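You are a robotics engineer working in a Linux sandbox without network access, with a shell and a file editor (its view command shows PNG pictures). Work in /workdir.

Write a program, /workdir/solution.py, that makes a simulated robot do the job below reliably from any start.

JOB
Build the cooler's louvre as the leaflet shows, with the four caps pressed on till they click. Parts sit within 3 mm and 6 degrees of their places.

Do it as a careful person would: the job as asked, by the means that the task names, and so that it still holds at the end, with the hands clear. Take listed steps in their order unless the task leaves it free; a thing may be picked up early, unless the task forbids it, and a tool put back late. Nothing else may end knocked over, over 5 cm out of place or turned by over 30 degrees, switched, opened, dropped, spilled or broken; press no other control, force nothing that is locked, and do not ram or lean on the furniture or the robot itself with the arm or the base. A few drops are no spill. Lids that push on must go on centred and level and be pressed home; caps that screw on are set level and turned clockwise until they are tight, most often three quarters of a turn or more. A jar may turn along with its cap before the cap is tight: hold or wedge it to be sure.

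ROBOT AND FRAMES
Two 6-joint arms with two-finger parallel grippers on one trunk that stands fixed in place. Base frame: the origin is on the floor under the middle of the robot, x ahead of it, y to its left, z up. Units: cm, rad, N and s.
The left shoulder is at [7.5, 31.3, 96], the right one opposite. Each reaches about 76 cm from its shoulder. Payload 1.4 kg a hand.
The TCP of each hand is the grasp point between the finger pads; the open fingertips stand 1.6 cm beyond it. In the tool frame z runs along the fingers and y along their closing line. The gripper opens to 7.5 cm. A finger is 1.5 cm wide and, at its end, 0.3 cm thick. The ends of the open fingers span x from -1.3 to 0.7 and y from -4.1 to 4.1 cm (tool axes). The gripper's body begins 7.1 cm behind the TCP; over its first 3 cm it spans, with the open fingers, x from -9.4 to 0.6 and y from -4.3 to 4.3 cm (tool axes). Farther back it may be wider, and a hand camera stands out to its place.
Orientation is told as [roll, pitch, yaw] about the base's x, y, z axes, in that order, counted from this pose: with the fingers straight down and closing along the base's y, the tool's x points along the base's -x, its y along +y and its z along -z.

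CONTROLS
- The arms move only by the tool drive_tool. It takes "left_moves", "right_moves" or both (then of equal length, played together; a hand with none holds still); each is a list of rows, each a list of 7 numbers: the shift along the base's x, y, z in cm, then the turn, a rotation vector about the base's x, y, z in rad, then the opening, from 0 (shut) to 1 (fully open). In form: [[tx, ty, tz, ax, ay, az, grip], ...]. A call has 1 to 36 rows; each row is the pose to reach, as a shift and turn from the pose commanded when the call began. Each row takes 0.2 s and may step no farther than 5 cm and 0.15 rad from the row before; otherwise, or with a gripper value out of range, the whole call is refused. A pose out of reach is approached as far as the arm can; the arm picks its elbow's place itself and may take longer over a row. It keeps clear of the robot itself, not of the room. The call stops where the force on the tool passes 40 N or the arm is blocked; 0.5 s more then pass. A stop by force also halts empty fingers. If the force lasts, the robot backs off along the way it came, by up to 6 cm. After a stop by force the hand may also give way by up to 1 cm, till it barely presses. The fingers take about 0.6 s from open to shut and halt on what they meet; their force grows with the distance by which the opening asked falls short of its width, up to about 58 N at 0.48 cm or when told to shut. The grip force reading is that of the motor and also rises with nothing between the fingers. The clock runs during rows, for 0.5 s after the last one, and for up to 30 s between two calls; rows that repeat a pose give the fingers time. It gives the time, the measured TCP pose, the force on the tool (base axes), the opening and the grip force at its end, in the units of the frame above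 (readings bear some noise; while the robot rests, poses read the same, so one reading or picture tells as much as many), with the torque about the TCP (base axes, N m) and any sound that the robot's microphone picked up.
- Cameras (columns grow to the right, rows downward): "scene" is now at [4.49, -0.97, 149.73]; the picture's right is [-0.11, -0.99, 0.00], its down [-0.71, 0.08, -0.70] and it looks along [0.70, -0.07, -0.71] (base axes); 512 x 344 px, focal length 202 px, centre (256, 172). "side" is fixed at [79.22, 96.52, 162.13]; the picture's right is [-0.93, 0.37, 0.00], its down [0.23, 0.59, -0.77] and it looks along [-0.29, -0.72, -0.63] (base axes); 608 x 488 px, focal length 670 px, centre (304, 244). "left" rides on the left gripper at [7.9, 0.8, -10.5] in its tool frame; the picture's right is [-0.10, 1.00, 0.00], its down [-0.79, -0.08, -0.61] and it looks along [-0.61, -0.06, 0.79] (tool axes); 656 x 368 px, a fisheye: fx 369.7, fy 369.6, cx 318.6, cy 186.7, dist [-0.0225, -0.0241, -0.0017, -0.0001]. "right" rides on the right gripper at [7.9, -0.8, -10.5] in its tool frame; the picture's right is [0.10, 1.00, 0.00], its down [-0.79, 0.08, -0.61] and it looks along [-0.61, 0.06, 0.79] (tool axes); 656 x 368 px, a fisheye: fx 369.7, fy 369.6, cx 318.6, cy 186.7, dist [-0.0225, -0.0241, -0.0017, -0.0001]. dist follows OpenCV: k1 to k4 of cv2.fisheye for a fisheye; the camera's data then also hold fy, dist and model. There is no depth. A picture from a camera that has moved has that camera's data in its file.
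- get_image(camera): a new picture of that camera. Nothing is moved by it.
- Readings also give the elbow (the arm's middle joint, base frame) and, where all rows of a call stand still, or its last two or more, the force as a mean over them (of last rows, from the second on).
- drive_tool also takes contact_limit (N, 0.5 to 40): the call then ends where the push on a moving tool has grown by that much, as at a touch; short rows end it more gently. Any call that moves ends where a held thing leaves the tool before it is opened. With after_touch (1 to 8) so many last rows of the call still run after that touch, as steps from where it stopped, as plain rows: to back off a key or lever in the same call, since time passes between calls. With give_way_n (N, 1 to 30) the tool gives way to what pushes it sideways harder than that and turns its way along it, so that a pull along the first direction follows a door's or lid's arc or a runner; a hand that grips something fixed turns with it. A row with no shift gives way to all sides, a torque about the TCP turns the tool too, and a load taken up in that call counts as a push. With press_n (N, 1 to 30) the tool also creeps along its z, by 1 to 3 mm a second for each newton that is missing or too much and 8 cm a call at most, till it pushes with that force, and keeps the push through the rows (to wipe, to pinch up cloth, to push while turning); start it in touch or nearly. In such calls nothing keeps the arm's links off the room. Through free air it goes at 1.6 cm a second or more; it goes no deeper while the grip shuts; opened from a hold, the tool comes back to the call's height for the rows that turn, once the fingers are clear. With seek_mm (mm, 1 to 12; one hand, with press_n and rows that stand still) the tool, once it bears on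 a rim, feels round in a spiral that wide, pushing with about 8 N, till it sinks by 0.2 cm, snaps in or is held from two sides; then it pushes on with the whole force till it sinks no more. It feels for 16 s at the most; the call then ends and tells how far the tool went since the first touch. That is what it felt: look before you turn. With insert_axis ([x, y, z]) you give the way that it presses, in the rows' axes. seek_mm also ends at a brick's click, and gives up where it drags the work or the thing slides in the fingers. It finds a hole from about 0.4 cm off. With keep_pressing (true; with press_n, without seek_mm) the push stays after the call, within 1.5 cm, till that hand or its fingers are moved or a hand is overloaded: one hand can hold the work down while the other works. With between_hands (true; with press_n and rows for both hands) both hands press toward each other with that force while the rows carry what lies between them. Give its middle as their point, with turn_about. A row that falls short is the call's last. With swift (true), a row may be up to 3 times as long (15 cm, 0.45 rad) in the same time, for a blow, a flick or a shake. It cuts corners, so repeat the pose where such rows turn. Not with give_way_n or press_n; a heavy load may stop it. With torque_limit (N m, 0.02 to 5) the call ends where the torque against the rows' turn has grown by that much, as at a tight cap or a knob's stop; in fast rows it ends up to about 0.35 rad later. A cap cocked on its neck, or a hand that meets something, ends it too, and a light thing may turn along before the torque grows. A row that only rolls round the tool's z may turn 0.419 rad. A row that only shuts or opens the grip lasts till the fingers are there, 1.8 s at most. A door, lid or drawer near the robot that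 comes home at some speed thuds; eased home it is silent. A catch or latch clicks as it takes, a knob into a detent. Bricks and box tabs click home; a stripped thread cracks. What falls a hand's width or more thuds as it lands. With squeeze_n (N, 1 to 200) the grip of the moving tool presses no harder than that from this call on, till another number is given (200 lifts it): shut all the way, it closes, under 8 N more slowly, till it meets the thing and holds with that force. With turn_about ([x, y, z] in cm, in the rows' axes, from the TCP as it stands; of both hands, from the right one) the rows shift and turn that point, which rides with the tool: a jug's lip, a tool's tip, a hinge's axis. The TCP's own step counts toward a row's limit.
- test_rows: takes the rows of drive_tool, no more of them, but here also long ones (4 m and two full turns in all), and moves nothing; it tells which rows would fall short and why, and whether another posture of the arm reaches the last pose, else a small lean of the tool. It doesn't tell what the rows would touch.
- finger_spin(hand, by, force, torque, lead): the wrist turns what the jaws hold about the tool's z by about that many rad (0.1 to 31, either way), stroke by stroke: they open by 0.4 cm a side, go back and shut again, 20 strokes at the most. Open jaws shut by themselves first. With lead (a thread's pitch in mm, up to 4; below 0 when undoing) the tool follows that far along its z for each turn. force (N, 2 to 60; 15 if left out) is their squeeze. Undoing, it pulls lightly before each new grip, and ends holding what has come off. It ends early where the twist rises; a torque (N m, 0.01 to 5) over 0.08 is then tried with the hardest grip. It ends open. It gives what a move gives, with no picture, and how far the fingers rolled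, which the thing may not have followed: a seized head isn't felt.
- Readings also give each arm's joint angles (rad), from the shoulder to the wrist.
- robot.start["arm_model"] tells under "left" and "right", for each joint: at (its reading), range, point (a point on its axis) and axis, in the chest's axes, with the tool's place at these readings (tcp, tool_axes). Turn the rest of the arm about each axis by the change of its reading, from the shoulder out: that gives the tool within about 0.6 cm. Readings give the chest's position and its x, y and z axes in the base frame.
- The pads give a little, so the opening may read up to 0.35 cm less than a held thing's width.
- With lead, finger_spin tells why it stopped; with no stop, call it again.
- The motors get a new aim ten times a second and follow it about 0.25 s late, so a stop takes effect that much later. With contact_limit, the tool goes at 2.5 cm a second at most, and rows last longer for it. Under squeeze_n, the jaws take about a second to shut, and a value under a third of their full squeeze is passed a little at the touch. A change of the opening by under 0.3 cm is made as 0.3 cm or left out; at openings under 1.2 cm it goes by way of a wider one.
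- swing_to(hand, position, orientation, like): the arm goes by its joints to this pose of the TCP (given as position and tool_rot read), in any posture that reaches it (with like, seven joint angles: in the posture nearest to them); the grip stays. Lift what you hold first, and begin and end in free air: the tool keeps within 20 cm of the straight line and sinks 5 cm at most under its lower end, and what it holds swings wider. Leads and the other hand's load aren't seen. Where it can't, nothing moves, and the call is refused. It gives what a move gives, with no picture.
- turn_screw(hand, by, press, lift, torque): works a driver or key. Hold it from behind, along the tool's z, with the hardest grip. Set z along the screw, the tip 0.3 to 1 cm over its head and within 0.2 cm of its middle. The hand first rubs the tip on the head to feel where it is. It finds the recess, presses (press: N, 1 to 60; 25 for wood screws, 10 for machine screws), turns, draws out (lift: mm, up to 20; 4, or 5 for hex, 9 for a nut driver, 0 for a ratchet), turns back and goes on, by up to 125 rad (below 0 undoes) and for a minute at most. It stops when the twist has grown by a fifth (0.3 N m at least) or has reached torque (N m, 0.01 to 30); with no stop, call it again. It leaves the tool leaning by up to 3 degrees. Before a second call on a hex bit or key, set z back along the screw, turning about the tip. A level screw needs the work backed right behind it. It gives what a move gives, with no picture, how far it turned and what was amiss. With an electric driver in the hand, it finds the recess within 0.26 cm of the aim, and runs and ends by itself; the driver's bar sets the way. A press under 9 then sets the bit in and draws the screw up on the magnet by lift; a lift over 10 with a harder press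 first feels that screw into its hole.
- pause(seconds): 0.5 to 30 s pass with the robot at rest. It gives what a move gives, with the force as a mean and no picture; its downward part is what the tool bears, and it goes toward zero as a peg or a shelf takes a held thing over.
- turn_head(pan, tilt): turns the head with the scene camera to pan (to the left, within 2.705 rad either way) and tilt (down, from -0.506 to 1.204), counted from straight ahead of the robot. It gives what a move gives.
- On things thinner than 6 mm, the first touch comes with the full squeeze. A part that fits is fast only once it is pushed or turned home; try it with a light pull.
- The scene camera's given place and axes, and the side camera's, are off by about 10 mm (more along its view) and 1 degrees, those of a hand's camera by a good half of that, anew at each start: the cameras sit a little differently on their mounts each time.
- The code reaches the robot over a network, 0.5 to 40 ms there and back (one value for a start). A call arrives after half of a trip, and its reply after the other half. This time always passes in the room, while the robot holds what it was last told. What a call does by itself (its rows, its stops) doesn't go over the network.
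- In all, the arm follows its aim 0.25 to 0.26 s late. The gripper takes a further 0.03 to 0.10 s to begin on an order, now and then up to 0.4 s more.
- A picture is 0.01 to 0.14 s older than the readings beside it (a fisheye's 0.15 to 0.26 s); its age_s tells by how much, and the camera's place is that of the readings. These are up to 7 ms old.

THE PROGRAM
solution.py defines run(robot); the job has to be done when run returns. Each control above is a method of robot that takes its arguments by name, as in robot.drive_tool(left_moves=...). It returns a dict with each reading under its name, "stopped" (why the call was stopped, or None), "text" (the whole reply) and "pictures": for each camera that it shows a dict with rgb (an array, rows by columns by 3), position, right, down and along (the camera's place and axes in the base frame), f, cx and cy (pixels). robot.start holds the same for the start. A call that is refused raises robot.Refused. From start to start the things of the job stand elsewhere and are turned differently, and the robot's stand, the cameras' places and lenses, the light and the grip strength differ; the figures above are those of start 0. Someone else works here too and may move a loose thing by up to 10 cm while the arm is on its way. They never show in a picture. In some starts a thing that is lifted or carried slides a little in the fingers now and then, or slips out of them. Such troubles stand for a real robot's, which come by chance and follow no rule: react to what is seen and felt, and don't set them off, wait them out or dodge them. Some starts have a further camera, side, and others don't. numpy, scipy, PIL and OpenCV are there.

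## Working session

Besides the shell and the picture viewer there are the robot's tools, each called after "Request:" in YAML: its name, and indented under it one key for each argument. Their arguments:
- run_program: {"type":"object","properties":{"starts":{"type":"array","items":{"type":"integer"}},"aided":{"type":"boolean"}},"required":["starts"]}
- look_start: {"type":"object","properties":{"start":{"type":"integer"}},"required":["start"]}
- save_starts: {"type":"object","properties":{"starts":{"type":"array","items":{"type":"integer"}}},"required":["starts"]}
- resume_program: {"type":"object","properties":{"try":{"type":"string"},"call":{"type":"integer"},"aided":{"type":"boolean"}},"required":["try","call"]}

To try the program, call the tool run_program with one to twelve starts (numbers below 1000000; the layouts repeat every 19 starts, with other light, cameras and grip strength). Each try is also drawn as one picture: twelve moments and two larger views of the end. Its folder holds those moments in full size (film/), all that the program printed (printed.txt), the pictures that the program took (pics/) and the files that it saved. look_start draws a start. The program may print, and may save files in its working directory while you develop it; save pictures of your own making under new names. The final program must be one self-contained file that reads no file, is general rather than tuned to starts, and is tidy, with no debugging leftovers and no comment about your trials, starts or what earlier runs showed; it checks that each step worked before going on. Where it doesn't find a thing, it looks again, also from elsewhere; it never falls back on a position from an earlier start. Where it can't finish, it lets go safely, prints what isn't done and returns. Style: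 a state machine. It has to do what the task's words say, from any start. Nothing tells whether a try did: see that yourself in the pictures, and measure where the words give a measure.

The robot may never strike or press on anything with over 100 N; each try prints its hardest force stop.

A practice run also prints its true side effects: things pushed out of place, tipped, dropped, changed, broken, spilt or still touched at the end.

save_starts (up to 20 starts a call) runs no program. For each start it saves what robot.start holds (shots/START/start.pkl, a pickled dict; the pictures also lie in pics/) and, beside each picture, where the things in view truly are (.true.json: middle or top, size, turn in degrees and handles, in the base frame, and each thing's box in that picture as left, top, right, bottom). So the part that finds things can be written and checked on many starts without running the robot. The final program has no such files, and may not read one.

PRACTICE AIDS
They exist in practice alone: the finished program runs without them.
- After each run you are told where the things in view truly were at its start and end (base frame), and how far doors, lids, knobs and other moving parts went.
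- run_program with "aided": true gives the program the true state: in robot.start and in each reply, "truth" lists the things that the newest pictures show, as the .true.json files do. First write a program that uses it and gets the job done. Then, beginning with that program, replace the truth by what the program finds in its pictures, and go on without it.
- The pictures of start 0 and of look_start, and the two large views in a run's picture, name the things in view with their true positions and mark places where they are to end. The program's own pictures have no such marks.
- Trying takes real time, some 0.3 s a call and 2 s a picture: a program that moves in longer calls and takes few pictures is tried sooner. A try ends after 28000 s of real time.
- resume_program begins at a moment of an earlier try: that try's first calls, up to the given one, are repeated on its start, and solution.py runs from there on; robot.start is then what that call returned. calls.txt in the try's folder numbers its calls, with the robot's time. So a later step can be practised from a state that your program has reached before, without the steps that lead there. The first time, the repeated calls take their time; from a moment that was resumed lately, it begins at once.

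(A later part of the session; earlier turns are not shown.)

```bash
cd /workdir && cat src/l_job.py
```

```text
# ---------------------------------------------------------------- the job

WANTED = {VANE: 8, STRIP: 2, LINK_BAR: 1, CAP: 4}
SEATED = 0.5                            # how far from its seat a part may be seen
PATIENCE = 15                           # failed steps after which the job is given up


def tour(world, places):
    """Pictures from these places of both hands."""
    views = []
    for hand in world.hands:
        for place in places:
            travel(world, hand, lookout(hand, *place), 0.0)
            views.append(hand.view())
        travel(world, hand, lookout(hand, *PARKING))
        hand.parked = True
    return views


def peer(world):
    """Pictures of the table just behind the frame, which its far rail hides from the other places."""
    views = []
    for hand in world.hands:
        for middle in (-9, 0, 9):
            points = apply(world.frame.T, grid(middle + span(4, 2), [0], [-0.4])) + 10 * world.bench.away
            if watch(world, hand, points):
                views.append(hand.view())
        park(world, hand)
    return views


def rounds(world):
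    """Pictures of the table, from more and more places."""
    yield tour(world, LOOKOUTS)
    if world.bench:
        yield peer(world)
    yield tour(world, MORE_LOOKOUTS)


def missing(world, kind):
    return WANTED[kind] - len(world.all(kind))


def place_stand(world, views):
    """Finds the stand with its vanes: at the start, or when one of them is lost because it has been moved."""
    old = world.all(STAND)
    standing = [thing for thing in world.things + world.lost[-1:] if thing.place in old]
    if not old or world.lost[-1] in standing:
        slots = [(inv(vane.place.T) @ vane.T)[0, 3] for vane in standing] or SLOTS
        T = find_stand(world, views, slots, *old)
        if T is not None and all(gap(stand.T, T) > 1.2 for stand in old):
            stand = Thing(STAND, T)
            world.things = [thing for thing in world.things if thing not in old + standing]
            world.things += [stand] + [Thing(VANE, T @ pose([x, 0, VANE.foot]), stand) for x in slots]


def take_stock(world, views):
    """Adds the things that the pictures show and that are still missing; True if none is missing then."""
    if missing(world, VANE):
        place_stand(world, views)
    for kind in WANTED:
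        lost = any(thing.kind is kind for thing in world.lost)
        for find in {VANE: [find_loose, find_fallen] * lost, CAP: [find_loose]}.get(kind, [find_fallen] * lost + [find_loose]):
            if missing(world, kind):
                world.things += find(world, views, kind, missing(world, kind))
    strips = world.all(STRIP)
    if len(strips) == 2 and not world.all(REST):
        world.things.append(Thing(REST, world.resting(REST, (strips[0].T + strips[1].T)[:3, 3] / 2, yaw_of(strips[0].T))))
    note("found", [len(world.all(kind)) for kind in WANTED], *[f"{c.T[:2, 3]}{getattr(c, 'note', '')}" for c in world.all(CAP)])  #D
    return not any(missing(world, kind) for kind in WANTED)


def seats(world):
    """The frame's seats in the leaflet's order; of a kind, those farthest from the parts come first."""
    places = {VANE: [(x, 0, HANG) for x in SLOTS], LINK_BAR: [(0, 0, 1.75)], STRIP: [(0, s * RAIL, RAIL_TOP) for s in SIDES],
              CAP: grid([-POST, POST], [-RAIL, RAIL], [RAIL_TOP + 1.0])}
    found = []
    for kind, points in places.items():
        source = np.mean([thing.T[:3, 3] for thing in world.all(kind)] + [BASES["right"]], axis=0)
        found += sorted((Place(kind, world.frame.T @ pose(p), True) for p in points),
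                        key=lambda place: -np.linalg.norm(place.T[:3, 3] - source))
    return found


class Job:
    """The state machine: each state does its step and returns the next state."""

    def __init__(self, robot):
        self.robot, self.world = robot, World(robot)
        self.seats, self.shunned = [], []
        self.move = self.goal = self.eyes = None
        self.troubles = self.strokes = self.searches = 0

    def run(self):
        state = self.survey
        while state:
            note("STATE", state.__name__)  #D
            try:
                state = state()
            except (Trouble, self.robot.Refused, np.linalg.LinAlgError) as trouble:
                note("TROUBLE", str(trouble))  #D
                state = self.recover(trouble) if state != self.finish else self.report

    def empty_seats(self):
        return [seat for seat in self.seats if not any(thing.place is seat for thing in self.world.things)]

    # ------------------------------------------------------------ states

    def survey(self):
        """Finds the frame, the table and the parts."""
        world, views = self.world, []
        for more in rounds(world):
            for hand in world.hands * (not world.bench):
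                own = [view for view in more if view.hand is hand]
                if not views:
                    hand.calibrate([hand.first_view] + own[:2])
                for view in own:
                    view.tool = hand.pose_at(view.joints)
                find_frame(world, own)
            views += more
            if world.frame:
                anchor(world, more if world.bench else views + views)
                world.bench = Bench(world, views)
                if take_stock(world, views):
                    break
        if not world.frame:
            print("The frame was not found.")
            return self.report
        self.seats = seats(world)
        return self.choose

    def search(self):
        """Looks again for the parts that are missing."""
        views = []
        self.searches += 1
        for more in rounds(self.world):
            anchor(self.world, more)
            views += more
            if take_stock(self.world, views):
                break
        return self.choose

    def choose(self):
        """Picks the next move: fallen parts are put right and awkward caps are fetched, then the seats are filled in order."""
        world, empty, self.move = self.world, self.empty_seats(), None
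        if not empty or self.troubles > PATIENCE:
            return self.finish
        planner, seat = Planner(world, self.shunned), empty[0]
        if self.searches < len(world.lost):
            return self.search
        fallen = [thing for thing in world.things if thing.fallen and (thing.kind is not CAP or seat.kind is CAP)]
        self.move = cheapest(self.righting(thing) for thing in fallen)
        if not self.move and seat.kind is not CAP:
            self.move = self.fetching(planner)
        if not self.move:
            filled = self.seats[:self.seats.index(seat)]
            things = [thing for thing in world.all(seat.kind) if thing.place not in filled]
            if seat.kind is CAP:
                things = [thing for thing in things if thing.place not in self.seats and not thing.fallen]
            things = lying_at(seat, things) or things
            self.move = cheapest(planner.direct(thing, seat) for thing in things)
            if things and (not self.move or self.move.cost > (EASY if seat.kind is VANE else 7)):
                spots = [spot for spot in self.spots(seat.kind) if spot is not seat]
                self.move = cheapest([self.move, planner.by_way_of(things, spots, [seat])])
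            self.move = self.move or cheapest(self.righting(thing) for thing in things)
        if self.move:
            m = self.move; note("MOVE", m.thing.kind.name, m.hand.side, m.cost, "lean", m.grip.lean, "tilt", np.degrees(np.arcsin(-m.grip.T[2, 0])), m.thing.T[:2, 3], m.place.T[:2, 3], m.place.seat)  #D
            return self.take
        if missing(world, seat.kind) and self.searches < len(world.lost) + 2:
            return self.search
        print(f"No {seat.kind.name} that a hand can bring to its seat was found.")
        return self.finish

    def spots(self, kind, thing=None, angles=()):
        """Free places to leave a thing for a while, upright or rolled either way by these angles."""
        world = self.world
        if kind is VANE:
            spots = [seat for seat in self.empty_seats() if seat.kind is VANE]
        else:
            most = 14 if kind is CAP and not thing else 8
            spots = rest_spots(world) * (kind is STRIP) + table_spots(world, kind, most, [thing])
        spots = [spot.tipped(s * angle) for spot in spots for angle in angles for s in SIDES] or spots
        return [spot for spot in spots if vacant(world, spot, thing)]

    def righting(self, thing):
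        """A move that brings a fallen thing to its seat, else to a spot where it gets its right stance,
        else to one where it lies better for that."""
        planner, empty, kind = Planner(self.world, self.shunned, thing), self.empty_seats(), thing.kind
        own = [seat for seat in empty if seat.kind is kind]
        move = planner.direct(thing, empty[0]) if empty[0] in own and kind is not CAP else None
        if move and move.cost < 6.5:
            return move
        good = [spot for spot in self.spots(kind, thing) + self.spots(kind, thing, TIPPING[kind])
                if spot.seat or any(planner.direct(spot.settled, seat) for seat in own)]
        move = cheapest([move, *(planner.direct(thing, spot) for spot in good)])
        if kind is not VANE and (not move or move.cost > 6 and kind is not CAP):
            move = cheapest([move, planner.by_way_of([thing], self.spots(kind, thing, [90, 110]), good)])
        return move

    def tidied(self):
        """The world as it will be once a strip that is in use has been put back."""
        world = copy.copy(self.world)
        world.things = world.things + ([Thing(STRIP, self.move.place.T)] if self.move else [])
        return world

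    def awkward_caps(self, limit):
        """The loose caps whose grip would cost more than that once the other parts are in the frame,
        each with its cost as things stand, the cheapest first."""
        now, later = self.tidied(), self.tidied()
        caps = [cap for cap in now.all(CAP) if cap.place is None]
        for _ in range(2):
            later.things = [t for t in now.things if t.kind not in WANTED] + caps + [Thing(LOUVRE, now.frame.T)]
            caps = [cap for cap in caps if taking_cost(later, cap, cap.T) + 1.5 * cap.misses > limit]
        return sorted(((taking_cost(now, cap, cap.T) + 1.5 * cap.misses, cap) for cap in caps), key=lambda pair: pair[0])

    def fetching(self, planner):
        """A move that brings an awkward cap to a better place: by hand if that is safe, else with a strip.
        Where neither will do, the caps beside it are cleared away first."""
        def by_hand(cap):
            return cheapest(planner.direct(cap, spot) for spot in table_spots(world, CAP, 5))

        def clearing(cap):
            beside = [c for c in world.all(CAP) if c.place is None and 0 < gap(c.T, cap.T) < 13]
            return cheapest(by_hand(c) for c in beside if taking_cost(world, c, c.T) + 1.5 * c.misses <= HARD)

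        world, awkward = self.world, self.awkward_caps(EASY)
        move = by_hand(awkward[0][1]) if awkward and awkward[0][0] <= HARD else None
        for cost, cap in self.awkward_caps(HARD) if awkward and not move else []:
            move = move or (cost > HARD and self.strokes < 14 and planner.sweeping(cap)) or clearing(cap) or by_hand(cap)
        return move

    def take(self):
        take(self.world, self.move)
        return self.sweep if self.move.sweeps else self.carry

    def sweep(self):
        """With a strip in hand, sweeps a cap that no hand can take well."""
        world, move = self.world, self.move
        self.strokes += 1
        for cost, cap in self.awkward_caps(HARD):
            if cost > HARD and self.strokes < 16:
                ways = lanes(self.tidied(), cap)
                stroke = best_stroke(world, move.hand, move.thing, cap, ways, inv(move.thing.grip)[None], np.zeros(1))
                if stroke:
                    note("STROKE", cost, cap.T[:2, 3], stroke.cost, yaw_of(stroke.lane) / DEG, stroke.length, np.degrees(np.arcsin(abs(stroke.plough[2, 0]))))  #D
                    cap.misses = 0
                    sweep(world, move, stroke)
                    return self.sweep
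        return self.carry

    def carry(self):
        self.goal, self.eyes = bring(self.world, self.move)
        return self.set_in

    def set_in(self):
        set_in(self.world, self.eyes, self.move, self.goal)
        return self.press if self.move.place.seat and self.move.thing.kind is CAP else self.release

    def press(self):
        """Presses a cap on till it clicks; without a click, only a look can tell that it is home."""
        hand = self.move.hand
        for _ in range(2):
            press_home(hand)
            if hand.clicked:
                return self.release
        note("NO CLICK")  #D
        behold(self.world, self.eyes, self.move)
        hand.clicked = misses(self.move.thing, self.goal)[0, 2] < 0.15
        if not hand.clicked:
            raise Trouble("the cap did not click home")
        return self.release

    def release(self):
        move = self.move
        let_go(move)
        self.goal = move.place.settled.T @ inv(move.place.T) @ self.goal
        unsure = move.thing.fallen and move.thing.kind is CAP
        move.thing.fallen = unsure or abs(self.goal[2, 2]) < 0.9
        if move.place.seat and move.thing.kind is CAP and not move.hand.clicked:
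            raise Trouble("the cap came loose again")
        if not check_place(self.world, self.eyes, move.thing, self.goal, SEATED if move.place.seat else np.inf):
            raise Trouble(f"the {move.thing.kind.name} does not sit in its seat")
        move.thing.place = move.place
        move.thing.T = self.goal if move.place.seat else slid(self.goal, move.thing.T)
        return self.examine if unsure else self.choose

    def examine(self):
        """Looks whether a cap that had fallen stands upright, now that it is in a free spot."""
        examine(self.world, self.move.hand, self.move.thing)
        self.troubles += self.move.thing.fallen
        return self.choose

    def recover(self, trouble):
        """The state to go on with after a step has failed."""
        print(f"A step failed: {trouble}.")
        self.troubles += 1
        move = self.move
        if isinstance(trouble, Lost):
            self.world.forget(trouble.thing)
        if not move or self.troubles > 2 * PATIENCE:
            return self.choose
        if not isinstance(trouble, Lost):
            self.shunned.append((move.hand, move.grip))
            move.thing.misses += 1
            move.thing.fallen |= move.thing.kind is CAP and move.hand.load is not None
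        if move.hand.load and move.place is move.origin:
            return self.set_down
        return self.back_off

    def back_off(self):
        """Draws the hand up; what it still holds goes back to where it was taken, or else to a free spot."""
        world, move, kind = self.world, self.move, self.move.thing.kind
        if not move.hand.parked:
            move.hand.slide(shifted(move.hand.T, LIFT * EZ), 0.8)
        if not move.hand.load:
            park(world, move.hand)
            return self.choose
        if move.thing.fallen or putting(world, move, move.origin)[0] > HARD:
            spots = self.spots(kind, move.thing) + self.spots(kind, move.thing, TIPPING[kind])
            move.origin = min([move.origin] + spots, key=lambda spot: putting(world, move, spot)[0] + (spot is move.origin))
        move.place, move.sweeps = move.origin, False
        return self.carry

    def set_down(self):
        """Lets go of a thing that can't be put back, on whatever lies under it."""
        move, self.move = self.move, None
        put_down(self.world, move)
        self.world.forget(move.thing)
        return self.choose

    def finish(self):
        for hand in self.world.hands * bool(self.world.bench):
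            park(self.world, hand)
        return self.report

    def report(self):
        left = [seat.kind.name for seat in self.empty_seats()]
        if left or not self.seats:
            print("Not done:", ", ".join(f"{left.count(name)} x {name}" for name in dict.fromkeys(left)) or "everything")
        else:
            print("The louvre is built.")


def run(robot):
    Job(robot).run()
```

```bash
cd /workdir && cat src/j_plan.py
```

```text
# ---------------------------------------------------------------- keeping clear

def finger_points():
    depths = np.r_[np.arange(1.6, -2.6, -0.5), np.arange(-3.0, -6.1, -0.6)]
    backs, thicks = (np.interp(-depths, -FINGER[:, 0], FINGER[:, k]) for k in (1, 2))
    points = []
    for z, back, thick in zip(depths, backs, thicks):
        across = np.linspace(back, FRONT, int((FRONT - back) / (0.7 if z > -3 else 1.4)) + 2)
        points += [grid(across, [0, thick], [z]), grid([FRONT], np.arange(0.6, thick, 0.6), [z])]
    return np.vstack(points)


FINGER_POINTS = finger_points()
CARRIAGE_POINTS = np.vstack([grid([FRONT], span(4.2, 0.7), [-5.9, -6.6, -7.3, -8.0]), grid([-0.3], span(4.2, 0.7), [-5.9])])
BODY_BALLS = np.vstack([grid(np.linspace(-8.6, -0.2, 5), np.linspace(-3.5, 3.5, 5), [-7.9, -9.4], [1.0]),
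                        grid([-9.3, 0.5], [-4.2, 4.2], [-7.2], [0.2]), grid([-4.4], [0], [-12, -15, -18], [4.0]),
                        [(2.0, 0, -12.5, 1.5), (4.8, 0.4, -12.5, 1.5), (8.4, 0.8, -12.6, 1.85), (7.9, 0.8, -10.6, 1.0)]])
PARKING = (-25, 27, 99, 0)
FAR = 4.0                               # distances beyond this are all alike
EASY, HARD = 2.5, 4.0                   # costs of a grip


def hand_balls(hand, width, loaded=False):
    """Balls (middle and radius, in the tool's axes) that make up a hand, and its load."""
    points = [(FINGER_POINTS + EY * width / 2) * [1, s, 1] for s in SIDES] + [CARRIAGE_POINTS]
    if loaded and hand.load:
        points.append(apply(hand.load.grip, hand.load.kind.skin))
    body = BODY_BALLS * [1, 1 if hand.side == "left" else -1, 1, 1]
    return np.vstack([body, np.pad(np.vstack(points), ((0, 0), (0, 1)))])


def clearance(world, tools, balls, skip=(), sunk=0.0):
    """For each pose of the tool, the least distance from its balls to the table (as if sunk) and what stands on it."""
    points, radii = apply(tools, balls[:, :3]), balls[:, 3]
    apart = np.minimum(points[..., 2] - world.table + sunk, world.bench.off_leaflet(points, world.table))
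    for thing in world.things:
        if not thing.hand and thing not in skip:
            local, hull = apply(inv(thing.T), points), thing.kind.hull
            near = np.maximum(hull[0] - local, local - hull[-1]).max(-1) - radii < FAR
            if near.any():
                apart[near] = np.minimum(apart[near], thing.kind.distance(local[near]))
    return np.minimum((apart - radii).min(-1), FAR)


def arm_balls(hand, joints, width):
    """Middles and radii of balls along a whole arm, for each row of joints."""
    balls = hand_balls(hand, width, True)
    balls = np.vstack([balls[:len(BODY_BALLS)], balls[len(BODY_BALLS)::5]])
    bones = hand.model.bones(hand.side, joints)
    along = np.concatenate([np.linspace(bones[:, k], bones[:, k + 1], n, axis=1) for k, n in enumerate((5, 7, 3))], 1)
    return np.concatenate([along, apply(hand.pose_at(joints), balls[:, :3])], 1), np.r_[np.full(15, 4.5), balls[:, 3]]


def arms_apart(hand, joints, width, other, other_joints):
    """For each row of joints, the distance to the other arm in any of its postures."""
    points, radii = arm_balls(hand, joints, width)
    others, other_radii = arm_balls(other, np.atleast_2d(other_joints), other.width)
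    gaps = cdist(points.reshape(-1, 3), others.reshape(-1, 3)) - np.tile(other_radii, len(others))
    return (gaps.min(1).reshape(len(joints), -1) - radii).min(1)


def lookout(hand, heading, radius, height, tilt):
    """A pose by its heading (positive toward the other arm), radius, height and outward tilt."""
    rot = about(2, heading * DEG * (1 if hand.side == "right" else -1))
    T = pose(BASES[hand.side] * [1, 1, 0] + rot @ [radius, 0, height], rot @ about(1, -tilt * DEG) @ DOWN)
    return hand.pose_at(inverse(hand.side, T)[0])


def route(world, hand, T, width):
    """Joint stations by which a hand gets to T with the most room, and by how much that room falls short."""
    def raised(T, rise, back):
        inward = unit((BASES[hand.side] - T[:3, 3]) * [1, 1, 0])
        joints = hand.joints_for(shifted(T, rise * EZ + back * inward))[0]
        return np.clip(joints, LOWEST + [0, 0, 0.3, 0.1, 0.1, 0.1], HIGHEST - 0.1)

    other, balls = world.other(hand), hand_balls(hand, width, True)
    start, goal = hand.T, hand.joints_for(T)[0]
    detours = [[]] + [[raised(end, rise, back) for end in ends]
                      for rise, back in ((4, 0), (8, 1), (13, 3), (8, 10), (16, 12)) for ends in ([T], [start], [start, T])]
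    aside = hand.joints_for(lookout(hand, *PARKING))[0]
    detours += [[aside], [raised(start, 8, 10), aside, raised(T, 8, 10)]]
    best = -np.inf, []
    for via in detours:
        stations = np.array([hand.joints, *via, goal])
        joints = np.vstack([np.linspace(a, b, int(np.abs(b - a) @ [22, 22, 14, 9, 9, 6]) + 2)
                            for a, b in zip(stations, stations[1:])])
        tools = hand.pose_at(joints)
        room = np.min([clearance(world, tools, balls), arms_apart(hand, joints, width, other, other.joints) - 3.5,
                       off_trunk(forward(hand.side, joints))], axis=0)
        wanted = [room[k] - 0.3 + 0.25 * np.linalg.norm(tools[:, :3, 3] - tools[k, :3, 3], axis=1) for k in (0, -1)]
        spare = (room - np.minimum(np.minimum(*wanted), 2.5)).min()
        if spare > best[0] + 0.05:
            best = spare, via
        if spare >= 0:
            break
    return best[1], -best[0]


# ---------------------------------------------------------------- grips

class Grip:
    """A way to hold a thing: T is the tool's pose in its axes, with the fingers' lowest point at `tip`.

    width: the width held; opening: the opening on the way there;
    release: how high over its seat it is let go, or None if it can't be seated with this grip;
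    way: the tool's shift, in its own axes, for each cm that it rises from the grip, at a slant from the vertical;
    dip: how much lower it aims as the fingers shut; lying: the thing's pose in the axes in which all this is told."""

    def __init__(self, tip, yaw, lean, tilt, width, opening, cost, release=0.0, slant=0.0, dip=0.0, lying=np.eye(4)):
        rot = about(1, -tilt * DEG) @ DOWN
        place = [-(rot @ [tilt / 85, 0, 1.6])[0], 0, -(FINGER_END @ rot[2]).min()]
        self.T = inv(lying) @ pose(tip, about(2, yaw * DEG) @ about(0, lean * DEG)) @ pose(place, rot)
        self.width, self.opening, self.cost = width, opening, cost
        self.flat = width < 0.5                 # a blade that lies flat on both pads
        self.release, self.lean, self.dip = release, lean, dip
        self.way = (lying @ self.T)[:3, :3].T @ about(2, yaw * DEG) @ [0, -np.tan(slant * DEG), 1]


def turns(count):
    return np.array([level((0, 0, 0), 2 * np.pi * k / count) for k in range(count)])


def leaning_grip(x, lean, tilt, width, lying=np.eye(4)):
    """For a thing at the end of the arm's reach: one fingertip on the table beside it, the other high on its wall."""
    sin, cos = np.sin(abs(lean) * DEG), np.cos(lean * DEG)
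    opening = (width + 0.35) * cos + 1.4 * sin + 0.35
    tip = (x, -np.sign(lean) * (width / 2 + 0.35 - opening / 2 * cos), 0.22 + opening / 2 * sin)
    return Grip(tip, 0, lean, tilt, width, opening, 3 + (lean / 10) ** 2 + abs(x) / 4, None, dip=0.55, lying=lying)


class Handling:
    """How a kind of thing is held and set in.

    alike: the turns that leave it the same; above: how high over a grip the fingertips are free of it;
    entry: how high over its seat it is lined up; drop: how far it comes straight down to there;
    marks: its points that have to meet the seat, within the tolerance; slack: how far along it a grip may be off."""

    def __init__(self, grips, alike, above, entry, drop, marks, tolerance, slack=0.0):
        self.grips, self.alike, self.above, self.entry, self.drop = grips, alike, above, entry, drop
        self.marks, self.tolerance, self.slack = np.array(marks, float), tolerance, slack


HANDLING = {
    VANE: Handling([Grip((0, -back, 1.5), 90, 0, tilt, 0.3, 2.0, abs(tilt - 25) / 25 + abs(back - 2.6) / 2)
                    for back in (2.6, 3.6, -2.6) for tilt in range(-10, 51, 5)],
                   turns(2), 2.6, 2.7, 1.5, [(0, s * 6.6, 0) for s in SIDES], 0.06, slack=0.5),
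    LINK_BAR: Handling([Grip((0, 0.2, 2.8), 90, 0, tilt, 1.9, 3.6, abs(tilt - 25) / 25) for tilt in range(-10, 51, 5)],
                       turns(2), 2.4, 1.1, 2.6, [(s * 9.8, 0, 0) for s in SIDES], 0.04),
    STRIP: Handling([Grip((x, 0, 0.25), 0, 0, tilt, 1.4, 3.0, abs(tilt) / 40 + abs(x) / 4, 0.5)
                     for x in span(5.6, 1.4) for tilt in range(-30, 31, 10)] +
                    [Grip((x, s * 0.41, -0.09), 0, s * 35, tilt, 1.72, 2.7, 0.8 + abs(tilt) / 30 + abs(x) / 4, 1.2, s * 27, 0.15)
                     for x in span(5.6, 1.4) for s in SIDES for tilt in range(-30, 31, 10)],
                    np.vstack([turns(2), turns(2) @ pose(EZ, about(0, np.pi))]),
                    2.0, 2.5, 1.0, [(s * POST, 0, 0) for s in SIDES], 0.04, slack=0.2),
    CAP: Handling([Grip((0, 0, 0.45 + tilt / 250), 0, 0, tilt, 1.6, 3.2, abs(tilt - 20) / 25, 0.6)
                   for tilt in (*range(0, 50, 5), 48, 51, 54)] +
                  [leaning_grip(0.12, s * lean, tilt, 1.6) for s in SIDES for lean in (10, 20) for tilt in range(42, 61, 2)],
                  turns(72), 1.8, 1.5, 1.0, [(0, 0, 0)], 0.035)}


def bar_grips(places, height, width, lying, release):
    """Grips across a bar on the table, at these places along it."""
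    return [leaning_grip(x, lean, tilt, width, lying) if lean else
            Grip((x, 0, height), 0, 0, tilt, width, width + 1.6, 1 + abs(tilt) / 40 + abs(x) / 4, release, lying=lying)
            for x in places for tilt in (-20, 0, 20, 35, 50) for lean in span(24 * (tilt < 30), 12)]


def slanting_grip(tilt):
    """Across a cap and aslant to its axis, with the fingertips clear of the table whether it stands or lies."""
    grip = Grip((0, 0, 0), 0, 0, tilt, 1.6, 3.2, 1.5 + abs(tilt % 90 - 45) / 25, None, dip=0.1)
    toward = np.sign(grip.T[:3, 2]) * [1, 0, 1]
    grip.T = shifted(grip.T, 0.8 * EZ + toward * (0.55 - (apply(grip.T, FINGER_END) * toward).max(0)))
    grip.way = -toward @ grip.T[:3, :3]
    return grip


ON_SIDE, ON_FACE = pose(rot=about(0, np.pi / 2)), pose(rot=about(1, np.pi / 2))
# For fallen things: further grips, and the angles from which they drop back into their right stance.
SPARE_GRIPS = {
    VANE: [Grip((1.7, y, z), s * 90, 0, tilt, 3.4, opening, 6 + z - opening + abs(tilt - 15) / 25,
                dip=max(z + 0.4, 0), lying=ON_FACE)
           for y in (2.6, -2.6) for z, opening in ((-0.7, 4.5), (0.0, 4.5), (0.1, 3.9))
           for s in SIDES for tilt in (0, 15, 30, 45)],
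    LINK_BAR: [Grip((0, y, -0.35), yaw, 0, tilt, 1.9, 3.6, 1 + abs(tilt) / 40, lying=ON_SIDE)
               for y, yaw, tilts in ((-3.35, -90, range(-40, 41, 5)), (-3.8, 90, range(20, 51, 10))) for tilt in tilts] +
              bar_grips([-8.4, -5.6, 5.6, 8.4], 0.3, 2.0, pose((0, 1.0, 0.6)) @ ON_SIDE, None),
    STRIP: bar_grips(span(11.6, 2.9), 0.25, 1.4, np.eye(4), 0.5) +
           bar_grips(span(11.6, 2.9), 0.7, 1.0, pose((0, 0.5, 0.7)) @ ON_SIDE, None),
    CAP: [slanting_grip(tilt + more) for tilt in (45, 135, 225, 315) for more in span(15, 7.5)]}
TIPPING = {VANE: (60, 95, 120), LINK_BAR: (14,), STRIP: (30,), CAP: (20,)}


class Place:
    """Where a thing can be set down: one of the frame's seats, or a spot to leave it for a while.
    Let go there, it comes to rest at the place `settled`."""

    def __init__(self, kind, T, seat=False, settled=None):
        self.kind, self.T, self.seat, self.settled = kind, T, seat, settled or self

    def tipped(self, angle):
        """The place with the thing rolled about its pins or an edge of its foot; on the table, it drops on the nearest side."""
        def rolled(angle):
            return self.T @ pose(pivot, turn(axis * angle * DEG)) @ pose(-pivot)

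        pivot, axis = (PIN * EZ, EY) if self.kind is VANE else (-np.sign(angle) * self.kind.hull[-1, 1] * EY, EX)
        if self.seat:
            return Place(self.kind, rolled(angle), True, self)
        rise = self.T[2, 3] + 0.2 - apply(rolled(angle), self.kind.hull)[:, 2].min()
        settled = self if abs(angle) < 45 else Place(self.kind, rolled(np.sign(angle) * 90))
        return Place(self.kind, shifted(rolled(angle), rise * EZ), False, settled)


def lying_at(place, things):
    return [thing for thing in things if gap(thing.T, place.T) < 2.2]


def stance(world, hand, kind, T, grip, skip, putting=None):
    """For a grip of a thing at T, to be taken or put there: the cost (inf if it can't be had) and the thing's best turn."""
    alike, seating = HANDLING[kind].alike, putting is not None and putting.seat
    if seating and grip.release is None:
        return np.inf, alike[0]
    tools = shifted(T @ alike @ grip.T, (grip.release if seating else 0) * EZ)
    joints, room = hand.joints_for(tools)
    room = np.minimum(room, hand.joints_for(shifted(tools, 5 * EZ))[1] + 0.3)
    reaching = 2 * ramp(room, 3.0, 0.4) ** 2 + 4 * ramp(room, 0.7, 0.15) + 0.3 * (joints[:, 4:] ** 2).sum(1)
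    from_above = (tools[:, 2, :3] @ unit(grip.way) > 0.64) | (putting is not None)
    body_up = tools[:, 2, 0] < 0.55
    able, costs = np.nonzero((room > 0.15) & from_above & body_up)[0], np.full(len(alike), np.inf)
    able = able[::len(able) // 20 + 1]
    if len(able):
        balls = hand_balls(hand, grip.opening if putting is None else grip.width + 0.9)
        free = np.minimum(*(clearance(world, tools[able] @ pose(rise * grip.way), balls, skip) for rise in (0, 1.5)))
        costs[able] = np.where(free > 0.1, reaching[able] + 2 * ramp(free, 1.0, 0.1) ** 2, np.inf)
    return costs.min(), alike[costs.argmin()]


class Move:
    """A hand takes a thing, turned by `taken` to suit the arm, with a grip, and carries it to a place."""

    def __init__(self, cost, hand, thing, grip, taken, place, sweeps=False):
        self.cost, self.hand, self.thing, self.grip, self.taken, self.place = cost, hand, thing, grip, taken, place
        self.sweeps, self.origin = sweeps, None


class Planner:
    """Finds the cheapest way to bring one of some things to a place, at once or by way of a spot."""

    def __init__(self, world, shunned, fallen=None):
        self.world, self.shunned, self.fallen, self.known = world, shunned, fallen, {}
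        self.grips = {kind: handling.grips + SPARE_GRIPS.get(kind, []) * bool(fallen) for kind, handling in HANDLING.items()}

    def stance(self, hand, grip, what, putting=False):
        """The cost of a grip and its best turn; `what` is a thing or a place."""
        key = hand, grip, what, putting
            skip = [self.fallen] + (lying_at(what, self.world.all(what.kind)) if putting else [what])
            self.known[key] = stance(self.world, hand, what.kind, what.T, grip, skip, what if putting else None)

    def cost(self, hand, grip):
        return grip.cost + 1.5 * self.shunned.count((hand, grip))

    def direct(self, thing, place):
        move, least = None, np.inf
        for grip in sorted(self.grips[thing.kind], key=lambda grip: grip.cost):
            for hand in self.world.hands:
                cost = self.cost(hand, grip) + (place.settled is not place)
                if cost < least:
                    cost += self.stance(hand, grip, thing)[0]
                if cost < least:
                    cost += self.stance(hand, grip, place, True)[0]
                if cost < least:
                    move, least = Move(cost, hand, thing, grip, self.stance(hand, grip, thing)[1], place), cost
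        return move

    def by_way_of(self, things, spots, places):
        """The first of two moves."""
        moves = []
        for spot in spots:
            first = cheapest(self.direct(thing, spot) for thing in things)
            second = first and cheapest(self.direct(spot.settled, place) for place in places)
            if second:
                first.cost += second.cost + (0.3 if spot.seat else 2)
                moves.append(first)
        return cheapest(moves)

    def sweeping(self, cap):
        """A move that takes a loose strip, to sweep a cap with, and puts it back."""
        grips, ways, moves = HANDLING[STRIP].grips, lanes(self.world, cap), []
        for strip in self.world.all(STRIP):
            for hand in self.world.hands * (not strip.seated):
                costs = np.array([self.cost(hand, grip) + self.stance(hand, grip, strip)[0] for grip in grips])
                stroke = best_stroke(self.world, hand, strip, cap, ways, np.array([grip.T for grip in grips]), costs)
                if stroke:
                    grip = grips[stroke.hold]
                    taken = self.stance(hand, grip, strip)[1]
                    moves.append(Move(stroke.cost, hand, strip, grip, taken, Place(STRIP, strip.T), True))
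                    moves[-1].stroke = stroke  #D
        return cheapest(moves)


def cheapest(moves):
    return min((move for move in moves if move and np.isfinite(move.cost)), key=lambda move: move.cost, default=None)


def elbow_room(world, kind, T, skip=()):
    """How far a thing at T would stand from the table's edge and from all else."""
    points = apply(T, kind.skin)
    if kind is CAP:
        points = T[:3, 3] + 0.8 * (turns(16)[:, :3, 0] + EZ / 2)
    return min(on_map(world.bench.inside, points).min(), on_map(world.bench.leaflet, points).min(),
               *(t.kind.distance(apply(inv(t.T), points)).min() for t in world.things if not t.hand and t not in skip))


def vacant(world, place, thing):
    """Whether no part but this one is in the way at a place."""
    points = apply(place.T, place.kind.skin)
    return all(other.kind.distance(apply(inv(other.T), points)).min() > 0.5
               for other in world.things if other.kind in HANDLING and other is not thing)


def rest_spots(world):
    return [Place(STRIP, rest.T @ pose([0, s * 2.7, STRIP.foot])) for rest in world.all(REST) for s in SIDES]


def table_spots(world, kind, most=14, skip=()):
    """Free places on the table between the arms, the roomiest first and well apart."""
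    rooms = {}
    for x, y, yaw in grid(np.arange(32, 62, 1.5), span(36, 2), [0] if kind is CAP else np.arange(4) * np.pi / 4):
        T = world.resting(kind, (x, y), yaw)
        room = elbow_room(world, kind, T, skip)
        if room > 2.0:
            rooms[Place(kind, T)] = min(room, 5.0) - abs(y) / 15 - abs(x - 44) / 15
    spots = []
    for spot in sorted(rooms, key=rooms.get, reverse=True):
        if len(spots) < most and all(np.linalg.norm(step_of(inv(spot.T) @ s.T) * [1, 1, 1, 6, 6, 6]) > 3.5 for s in spots):
            spots.append(spot)
    return spots


# ---------------------------------------------------------------- where to watch from

WATCH_TURNS = np.array([about(2, yaw * DEG) @ about(1, -tilt * DEG) @ about(2, roll * DEG) @ DOWN
                        for yaw, tilt, roll in grid(span(120, 15), np.arange(-20, 71, 10), span(90, 30))])
WATCH_BEARING = unit(np.array([-0.42, 0.0, 1.0]))       # in the tool's axes, between the picture's edge and the fingers


def sharpness(lines, axis, ends):
    """What cameras tell of a thing's place, by their lines of sight: much across its axis, less (ends) along it."""
    across = unit(np.cross(lines, axis))
    along = np.cross(unit(lines), across)
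    outer = across[..., None] * across[..., None, :] + ends * along[..., None] * along[..., None, :]
    return outer / (lines ** 2).sum(-1)[..., None, None]


def hidden(world, hand, tool, thing):
    """Whether other things hide much of a thing from a hand's camera, with the tool at that pose."""
    eye, points = apply(tool, hand.mount[:3, 3]), apply(thing.T, thing.kind.shape.core)
    return np.any([other.kind.shape.hides(apply(inv(other.T), eye), apply(inv(other.T), points), 0.1)
                   for other in world.things if other.kind.shape and other is not thing], 0).mean() > 0.3


def watching_pose(world, hand, points, work=None):
    """A pose from which a hand's camera sees the points well. If the other hand is to carry its load
    through the poses `work`: across that hand's line of sight, and clear of it."""
    middle, other = points.mean(0), world.other(hand)
    worker = work is not None and other
    busy = worker.joints_for(work)[0] if worker else other.joints
    tools = np.vstack([poses(middle - WATCH_TURNS @ (hand.mount[:3, 3] + distance * WATCH_BEARING), WATCH_TURNS)
                       for distance in (21, 25, 30, 36, 45, 55)] + [hand.T[None]])
    joints, room = hand.joints_for(tools)
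    eyes = apply(tools, hand.mount[None, :3, 3])[:, 0]
    worth = ramp(unit(eyes - middle)[:, 2], 0.15, 0.4) * np.exp(-0.1 * (joints[:, 4:] ** 2).sum(1))
    worth *= (room > 1.0) & (np.abs(joints[:, 0]) < 1.35)
    hiding = [(FRAME.shape, world.frame.T)]
    if worker:
        axis = (work[0] @ worker.load.grip)[:3, :3] @ worker.load.kind.axis
        told = sharpness(middle - eyes, axis, 0.4) + sharpness(middle - apply(work[0], worker.mount[:3, 3]), axis, 0.04)
        worth /= np.sqrt(np.diagonal(np.linalg.inv(told + 1e-7 * np.eye(3)), axis1=1, axis2=2) @ [1, 1, 0.3])
        hiding += [(shape, work[0] @ pose(EY * s * worker.width / 2)) for s, shape in zip(SIDES, FINGER_SHAPES)]
        hiding += [(CARRIAGE_SHAPE, work[0]), (BODY_SHAPE, work[0])]
    else:
        worth /= np.linalg.norm(middle - eyes, axis=1)
        hiding += [(t.kind.shape, t.T) for t in world.things
                   if t.kind in (STRIP, LINK_BAR) and t.kind.distance(apply(inv(t.T), middle[None]))[0] > 0.3]
    worth[-1] *= 1.15
    best, found, balls = 0.0, None, hand_balls(hand, FULL)
    for n in np.argsort(-worth)[:900]:
        if worth[n] <= best:
            break
        seen = apply(inv(tools[n] @ hand.mount), points)
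        free = hand.first_view.free(hand.first_view.picture.project(seen)) & (seen[:, 2] > 1)
        free &= (world.bench.off_leaflet(np.linspace(eyes[n], points, 20, endpoint=False), world.table) > 0).all(0)
        for shape, place in hiding:
            free &= ~shape.hides(apply(inv(place), eyes[n]), apply(inv(place), points), 0.0)
        if worth[n] * free.mean() ** 1.5 > best and clearance(world, tools[n:n + 1], balls)[0] > 3 \
                and arms_apart(hand, joints[n:n + 1], FULL, other, busy)[0] > 8 and route(world, hand, tools[n], FULL)[1] < 0.3:
            best, found = worth[n] * free.mean() ** 1.5, tools[n]
    return found
```

```bash
cd /workdir && cat src/k_skills.py
```

```text
# ---------------------------------------------------------------- skills

LOOKOUTS = [(-20, 42, 102, 25), (-5, 27, 99, 0), (15, 44, 102, 27), (28, 34, 103, 12)]
MORE_LOOKOUTS = [(45, 30, 99, 0), (28, 51, 94, 24), (-5, 50, 95, 20), (-40, 34, 103, 12)]
SQUEEZE, LIFT = 30, 4.0


def travel(world, hand, T, opening=None):
    """Takes a hand to T round what is in its way; the other arm makes room if need be."""
    via, other = [], world.other(hand)
    if hand.joints_for(T)[1] < -1.5:
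        raise Trouble(f"the {hand.side} hand can't reach its place")
    if world.bench:
        width = hand.width if hand.load else max(hand.width, opening or 0)
        via, short = route(world, hand, T, width)
        near = arms_apart(hand, hand.joints_for(T)[0][None], width, other, other.joints)[0] < 6
        if (near or short > 0.5) and not other.load and not other.parked:
            park(world, other)
            via, short = route(world, hand, T, width)
        if short > 0.3: note("route short", hand.side, short)  #D
    if gap(hand.T, T) > 12:
        hand.residual = np.eye(4)
    hand.parked = False
    hand.settle(T, via, opening)


def park(world, hand):
    if not hand.parked:
        hand.parked = True
        hand.settle(lookout(hand, *PARKING), route(world, hand, lookout(hand, *PARKING), hand.width)[0])
        hand.residual = np.eye(4)
        if gap(hand.read, hand.aim) > 1.0:          # in free air, the arm is where it was told to be
            hand.aim, hand.lag = hand.read, np.zeros(6)


def look(world, hands, loose, wide=1.0):
    seen = Observation(world, [hand.view() for hand in hands], loose, wide=wide)
    note_look(seen)  #D
    return seen


def watch(world, hand, points, work=None):
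    """Takes a hand to where it sees the points well; False if there is no such place."""
    place = watching_pose(world, hand, points, work)
    if place is not None and np.abs(change(hand.T, place)).max() > 1e-6:
        travel(world, hand, place, FULL)
    return place is not None


def locate(world, hands, thing):
    """Looks where exactly a thing lies; what it stands in has gone along with it. False if it is not seen."""
    before = thing.T
    for sigma in (np.sqrt(AT_REST.reshape(2, 3) ** 2 @ before[:3, :3] ** 2).ravel(), ASKEW):
        seen = look(world, hands, {thing: sigma})
        if seen.shows(thing):
            break
    else:
        return False
    seen.adopt()
    if thing.kind is VANE and not thing.fallen:         # seen edge on, its lean can't be told
        thing.T = thing.T @ pose(PIN * EZ, about(1, np.arcsin(thing.T[2, 0]))) @ pose(-PIN * EZ)
    for other in world.things:
        if other is not thing and isinstance(thing.place, Thing) and thing.place in (other, other.place):
            other.T = shifted(other.T, (thing.T - before)[:3, 3] * [1, 1, 0])
    return True


def eyes_on(world, hand, thing):
    """Takes both hands to where they see a thing well; gives those that do."""
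    points = apply(thing.T, thing.kind.sight_points)
    return [h for h in (hand, world.other(hand)) if watch(world, h, points)] or [hand]


def find_fallen(world, views, kind, count):
    """Up to count lost things of a kind, however they lie. The likeliest are looked at from near by, to tell which side is up."""
    def plainest(pairs):
        return sorted(pairs, key=lambda pair: -pair[0])

    middle, found, visited = kind.shape.core.mean(0), [], []
    rolls = [pose(middle, turn(kind.axis * k * np.pi / 2)) @ pose(-middle) for k in range(4)]
    fits = [fit_fallen(world, best_views(world, views, kind, T, 3), kind, T) for T in fallen_guesses(world, views, kind)]
    for quality, thing in plainest(fits):
        if quality > 0.6 and len(visited) < 3 and len(found) < count and plausible(world, thing, visited, 0.1):
            near = [hand.view() for hand in eyes_on(world, world.hands[0], thing)]
            anchor(world, near)
            near += best_views(world, views, kind, thing.T, 2)
            quality, thing = plainest(fit_fallen(world, near, kind, thing.T @ roll) for roll in rolls)[0]
            note("FALLEN", kind.name, thing.T[:3, 3], thing.T[2, :3], quality)  #D
            visited.append(thing)
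            found += [thing] * int(quality > 0.65)
    return found


def take(world, move):
    """Grips a thing where it is seen to be, and lifts it."""
    hand, thing, grip, handling = move.hand, move.thing, move.grip, HANDLING[move.thing.kind]

    def grasp(rise):
        return thing.T @ grip.T @ pose(rise * grip.way)

    def off(rise):
        shift, angles = np.split(change(hand.T, grasp(rise)), 2)
        return np.r_[np.maximum(np.abs(shift @ thing.T[:3, :3]) - handling.slack * thing.kind.axis, 0), np.abs(angles)]

    thing.T = thing.T @ move.taken
    blind = thing.misses or thing.kind is CAP and hidden(world, hand, grasp(handling.above), thing)
    if blind and not locate(world, eyes_on(world, hand, thing), thing):
        raise Lost(thing, "is not where it was")
    travel(world, hand, grasp(handling.above + 2.5), grip.opening)
    for attempt in range(7):
        seen = not (blind and thing.kind is CAP and hidden(world, hand, hand.T, thing)) and locate(world, [hand], thing)
        if not (seen or attempt):
            if not blind:
                raise Trouble(f"the {thing.kind.name} does not show under the hand")
            look(world, [hand], {}, 0.4).adopt()
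        miss = off(handling.above) / (1 + attempt / 4)
        note("take", hand.side, thing.kind.name, change(hand.T, grasp(handling.above)))  #D
        if miss[:2].max() < 0.12 and miss[2] < 0.35 and miss[3:].max() < 0.02:
            hand.slide(grasp(-grip.dip))
            note("down", change(hand.T, grasp(0)), hand.force)  #D
            if np.linalg.norm(off(0)[:3]) < 0.45 + 0.05 * attempt:
                break
            hand.slide(grasp(handling.above + 1), 0.8)
        hand.home(grasp(handling.above), np.zeros((1, 3)), 0.08, 1.0)
    else:
        raise Trouble(f"the fingers can't get at the {thing.kind.name}")
    hand.grip(0.0, squeeze_n=SQUEEZE)
    note("shut", hand.width, hand.reply[hand.side + "_grip_force"], change(hand.T, grasp(0)))  #D
    if not grip.width - min(0.45, 0.7 * grip.width) < hand.width < grip.opening - 0.35:
        hand.grip(grip.opening)
        hand.slide(grasp(handling.above + 2), 0.8)
        if thing.misses and thing.kind in (STRIP, LINK_BAR):
            raise Lost(thing, "does not lie as it seemed to")
        raise Trouble(f"the fingers missed the {thing.kind.name}")
    move.origin = Place(thing.kind, thing.T)
    thing.held_by(hand)
    thing.place, hand.clicked = None, False
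    centre(thing, grip)
    hand.slide(shifted(hand.T, LIFT * EZ), 0.8)


def centre(thing, grip):
    """Reckons with the fingers' having brought the thing between them into line."""
    middle, askew = thing.kind.hull.mean(0), np.zeros(3)
    if grip.flat:
        askew = np.cross(thing.grip[:3, 0], unit(thing.grip[:3, 0] * EY))
    elif thing.kind is CAP and thing.hand.width < grip.width + 0.05:
        askew = np.cross(thing.grip[:3, 2], unit(thing.grip[:3, 2] * [1, 0, 1]))
    thing.grip = thing.grip @ pose(middle, turn(askew @ thing.grip[:3, :3])) @ pose(-middle)
    thing.grip = shifted(thing.grip, -EY * apply(thing.grip, middle)[1])


def check_hold(move):
    if move.hand.width < move.grip.width - min(0.6, 0.7 * move.grip.width):
        raise Lost(move.thing, "slipped out of the fingers")


def behold(world, hands, move):
    """Finds how a held thing sits in the fingers, and where. If it shows poorly, it may have slid or turned there."""
    thing, sigma, sliding = move.thing, IN_HAND, 4
    check_hold(move)
    if move.grip.flat:
        centre(thing, move.grip)
        sigma, sliding = BLADE_IN_HAND, [1, 4, 4, 4, 1, 1]
    elif thing.kind is CAP:
        sigma, sliding = CAP_IN_HAND, [4, 4, 4, 1, 1, 1]
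    seen = look(world, hands, {thing: sigma})
    quality = seen.seen(thing)[0] * seen.shows(thing)
    if quality < 0.72:
        again = Observation(world, seen.views, {thing: sigma * sliding if quality or move.grip.flat else 4 * IN_HAND}, wide=1.5)
        in_view = min(again.seen(thing)[1] / max(seen.seen(thing)[1], 1), 1)
        if again.seen(thing)[0] * again.shows(thing) * in_view > quality + 0.13:
            note("WIDE", quality, again.seen(thing)[0], step_of(inv(seen.pose(thing)) @ again.pose(thing)))  #D
            seen = again
    if not seen.shows(thing): note("NOT SHOWN")  #D
    seen.adopt([thing] if seen.shows(thing) else [])


def misses(thing, T):
    marks = HANDLING[thing.kind].marks
    return apply(thing.T, marks) - apply(T, marks)


def putting(world, move, place):
    """The cost of putting a held thing at a place, as it sits in the fingers, and the pose that it is to have there."""
    grip = copy.copy(move.grip)
    grip.T = inv(move.thing.grip)
    (cost, turned), (_, planned) = (stance(world, move.hand, place.kind, place.T, g, [], place) for g in (grip, move.grip))
    return cost, place.T @ (turned if np.isfinite(cost) else planned)


def bring(world, move):
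    """Carries a held thing over its place, with the other hand watching; gives its goal and the hands that see it."""
    hand, thing, handling = move.hand, move.thing, HANDLING[move.thing.kind]
    goal, hands, watcher = putting(world, move, move.place)[1], [hand], world.other(hand)
    work = np.array([shifted(goal, rise * EZ) @ inv(thing.grip) for rise in (handling.entry, 0, 4.2, 7)])
    travel(world, hand, work[2])
    if watch(world, watcher, apply(goal, thing.kind.sight_points) + handling.entry * EZ, work):
        hands.append(watcher)
    behold(world, hands, move)
    return goal, hands


def sweep(world, move, stroke):
    """Pushes a cap along its lane with the end of the held strip, and looks after each stage whether it came along."""
    hand, strip, cap, along = move.hand, move.thing, stroke.cap, stroke.lane[:3, 0]

    def strip_at(ahead, rise=0.0):
        return pose(cap.T[:3, 3] + ahead * along + rise * EZ, stroke.lane[:3, :3]) @ stroke.plough

    def go(ahead, rise=0.0):
        return hand.follow(strip_at(ahead, rise) @ inv(strip.grip))

    def sees_cap(doubt):
        check_hold(move)
        seen = look(world, hands, {strip: IN_HAND, cap: AT_REST * [doubt, doubt, 1, 1, 1, 1]}, 1.5)
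        seen.adopt([thing for thing in (strip, cap) if seen.shows(thing)])
        cap.T = world.resting(CAP, cap.T[:3, 3], 0.0)
        note("sweep cap", apply(inv(stroke.lane), cap.T[:3, 3]), seen.shows(cap), "tip", apply(inv(stroke.lane) @ strip.T @ inv(stroke.plough), np.zeros(3)), seen.shows(strip), hand.force)  #D
        return seen.shows(cap)

    lag, hands, watcher = hand.lag, [hand], world.other(hand)
    strips = np.array([strip_at(ahead, rise) for rise in (0, LIFT) for ahead in (-RUN_IN, stroke.length)])
    travel(world, hand, strips[2] @ inv(strip.grip))
    points = np.vstack([apply(stroke.lane, grid(np.linspace(0, stroke.length, 4), SIDES, [0.3, 1.5])),
                        *(apply(T, STRIP.shape.core[::3]) for T in strips[:2])])
    if watch(world, watcher, points[points[:, 2] < world.table + 7], strips @ inv(strip.grip)):
        hands.append(watcher)
    for rise in (1.5, 0.0):
        sees_cap(1)
        go(-RUN_IN, rise)
    sees_cap(1)
    for _ in range(int(stroke.length / 2.5) + 2):
        ahead = min(stroke.length - (cap.T - stroke.lane)[:3, 3] @ along, 2.5)
        if ahead < 0.4 or not go(ahead):
            break
        cap.T = expected = shifted(cap.T, ahead * along)
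        if sees_cap(2.5) and gap(cap.T, expected) > 1.0:
            break
    hand.follow(shifted(hand.T, 0.3 * EZ - 0.6 * along))
    hand.lag = lag
    hand.slide(shifted(hand.T, LIFT * EZ), 0.8)
    if not (sees_cap(1) or watcher not in hands or hidden(world, watcher, watcher.T, cap) or sees_cap(4)):
        raise Lost(cap, "is not where it was swept to")


def line_up(world, hands, move, T):
    """Brings a held thing to T, from above, by looking and correcting."""
    thing, handling = move.thing, HANDLING[move.thing.kind]
    tolerance = handling.tolerance if move.place.seat else 0.2
    for attempt in range(4):
        move.hand.home(T @ inv(thing.grip), apply(thing.grip, handling.marks), tolerance, handling.drop)
        behold(world, hands, move)
        miss = np.abs(misses(thing, T)).max(0)
        note("line", thing.kind.name, step_of(inv(T) @ thing.T), thing.hand.force)  #D
        if miss[:2].max() < tolerance * (1.5 + attempt / 3) and miss[2] < 0.25:
            return
    if miss[:2].max() > 0.4 + 4 * tolerance:
        raise Trouble(f"the {thing.kind.name} can't be lined up with its place")


def coax(thing, T):
    """Draws a thing that is held up toward its place, keeping up the light push; True once it sinks."""
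    hand, height = thing.hand, misses(thing, T)[:, 2].max()
    for _ in range(8):
        hand.play([shifted(hand.aim, -0.12 * unit(misses(thing, T).mean(0) * [1, 1, 0]))] * 2)
        if misses(thing, T)[:, 2].max() < height - 0.25:
            note("COAXED", _, step_of(inv(T) @ thing.T))  #D
            return True
    return False


def lower(thing, T, coaxing):
    """Lowers a held thing in short steps, to T or till it is held up."""
    height = thing.T[2, 3] - T[2, 3]
    while height > 0:
        height = max(0.0, height - 0.95)
        thing.hand.slide(shifted(T, height * EZ) @ inv(thing.grip), 0.25)
        note("lower", height, step_of(inv(T) @ thing.T), thing.hand.force)  #D
        if misses(thing, T)[:, 2].max() > height + 0.4:
            if not (coaxing and coax(thing, T)):
                break
            height, coaxing = thing.T[2, 3] - T[2, 3], False


def set_in(world, hands, move, goal):
    """Lowers a held thing into its place, trying again wherever it is held up."""
    thing, handling = move.thing, HANDLING[move.thing.kind]
    release = shifted(goal, (move.grip.release if move.place.seat else -0.15) * EZ)
    for attempt in range(10):
        turned = np.linalg.norm(turn_of((thing.grip @ move.grip.T)[:3, :3]))
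        if move.place.seat and turned > 0.22 and np.isinf(putting(world, move, move.place)[0]):
            raise Trouble(f"the {thing.kind.name} has turned in the fingers")
        aside = 0.03 * max(attempt - 2, 0) * np.array([np.cos(2.4 * attempt), np.sin(2.4 * attempt), 0])
        line_up(world, hands, move, shifted(goal, handling.entry * EZ + aside))
        lower(thing, shifted(release, aside), move.place.seat)
        behold(world, hands, move)
        miss = np.abs(misses(thing, release)).max(0)
        note("IN" if miss.max() < 0.42 else "HELD UP", step_of(inv(goal) @ thing.T), thing.hand.force)  #D
        if miss.max() < (0.42 if move.place.seat else 1.2):
            return
    raise Trouble(f"the {thing.kind.name} does not go in")


def press_home(hand):
    """Presses down harder and harder till there is a click, then eases off the same way."""
    force = 0
    while force < 40 and not hand.clicked:
        force += 5
        hand.press(5)
        note("press", force, hand.T[:3, 3], hand.force, hand.reply.get("heard"))  #D
    hand.press(min(4 - force, 0))
    note("eased", hand.T[:3, 3], hand.force, hand.reply.get("heard"))  #D


def let_go(move):
    hand, thing = move.hand, move.thing
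    thing.held_by(None)
    hand.grip(max(hand.width, move.grip.width) + 1.2)
    hand.slide(hand.T @ pose((HANDLING[thing.kind].above + 2.5) * move.grip.way), 0.8)


def put_down(world, move):
    """Lowers a held thing straight down till something bears it, and lets go."""
    thing = move.thing
    lower(thing, shifted(thing.T, (world.table - apply(thing.T, thing.kind.hull)[:, 2].min()) * EZ), False)
    let_go(move)


def examine(world, hand, cap):
    """Finds how a cap lies that may have toppled, from close by and from several sides."""
    scores = np.zeros(len(CAP_STANCES))
    cap.T = world.resting(CAP, apply(cap.T, 0.8 * EZ), 0.0)
    tools = poses(cap.T[:3, 3] - WATCH_TURNS @ [-0.5, 0, 6.0], WATCH_TURNS)
    joints, room = hand.joints_for(tools)
    tools = tools[(room > 1.0) & (np.abs(joints[:, 4:]) < [0.6, 1.6]).all(1)]
    tools = tools[clearance(world, tools, hand_balls(hand, 5.0)) > 2.0]
    lines = unit(apply(tools, hand.mount[None, :3, 3])[:, 0] - cap.T[:3, 3])
    for n in {np.argmax(lines @ (side + EZ)) for side in turns(5)[:len(tools), :3, 0]}:
        travel(world, hand, tools[n], 5.0)
        seen = look(world, [hand], {cap: AT_REST})
        if seen.shows(cap):
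            seen.adopt()
            seen.views[0].tool = hand.T
            scores += [cap_likeness(seen.views[0], cap.T @ turned) for turned in CAP_STANCES]
            note("examine", lines[n], 100 * scores[:2], 100 * scores[2:].max(), scores[2:].argmax() * 6, 100 * np.roll(scores[2:], 30)[scores[2:].argmax()])  #D
    if not scores.any():
        raise Lost(cap, "is not where it was put")
    cap.T, cap.fallen = world.resting(CAP, cap.T[:3, 3], 0.0) @ CAP_STANCES[np.argmax(scores)], np.argmax(scores) > 0


def check_place(world, hands, thing, goal, tolerance):
    """Looks whether a thing that was let go sits at its goal; in doubt, again from other places."""
    def sits():
        rests = HANDLING[thing.kind].marks + (PIN * EZ if thing.kind is VANE else 0)
        note("LEFT", thing.kind.name, step_of(inv(goal) @ thing.T))  #D
        return (np.abs(apply(thing.T, rests) - apply(goal, rests)) < tolerance).all()

    thing.T = goal
    seen = look(world, hands, {thing: LET_GO})
    if seen.shows(thing):
        seen.adopt()
        if sits():
            return True
    if not locate(world, eyes_on(world, hands[0], thing), thing):
        raise Lost(thing, "is not where it was put")
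    return sits()
```

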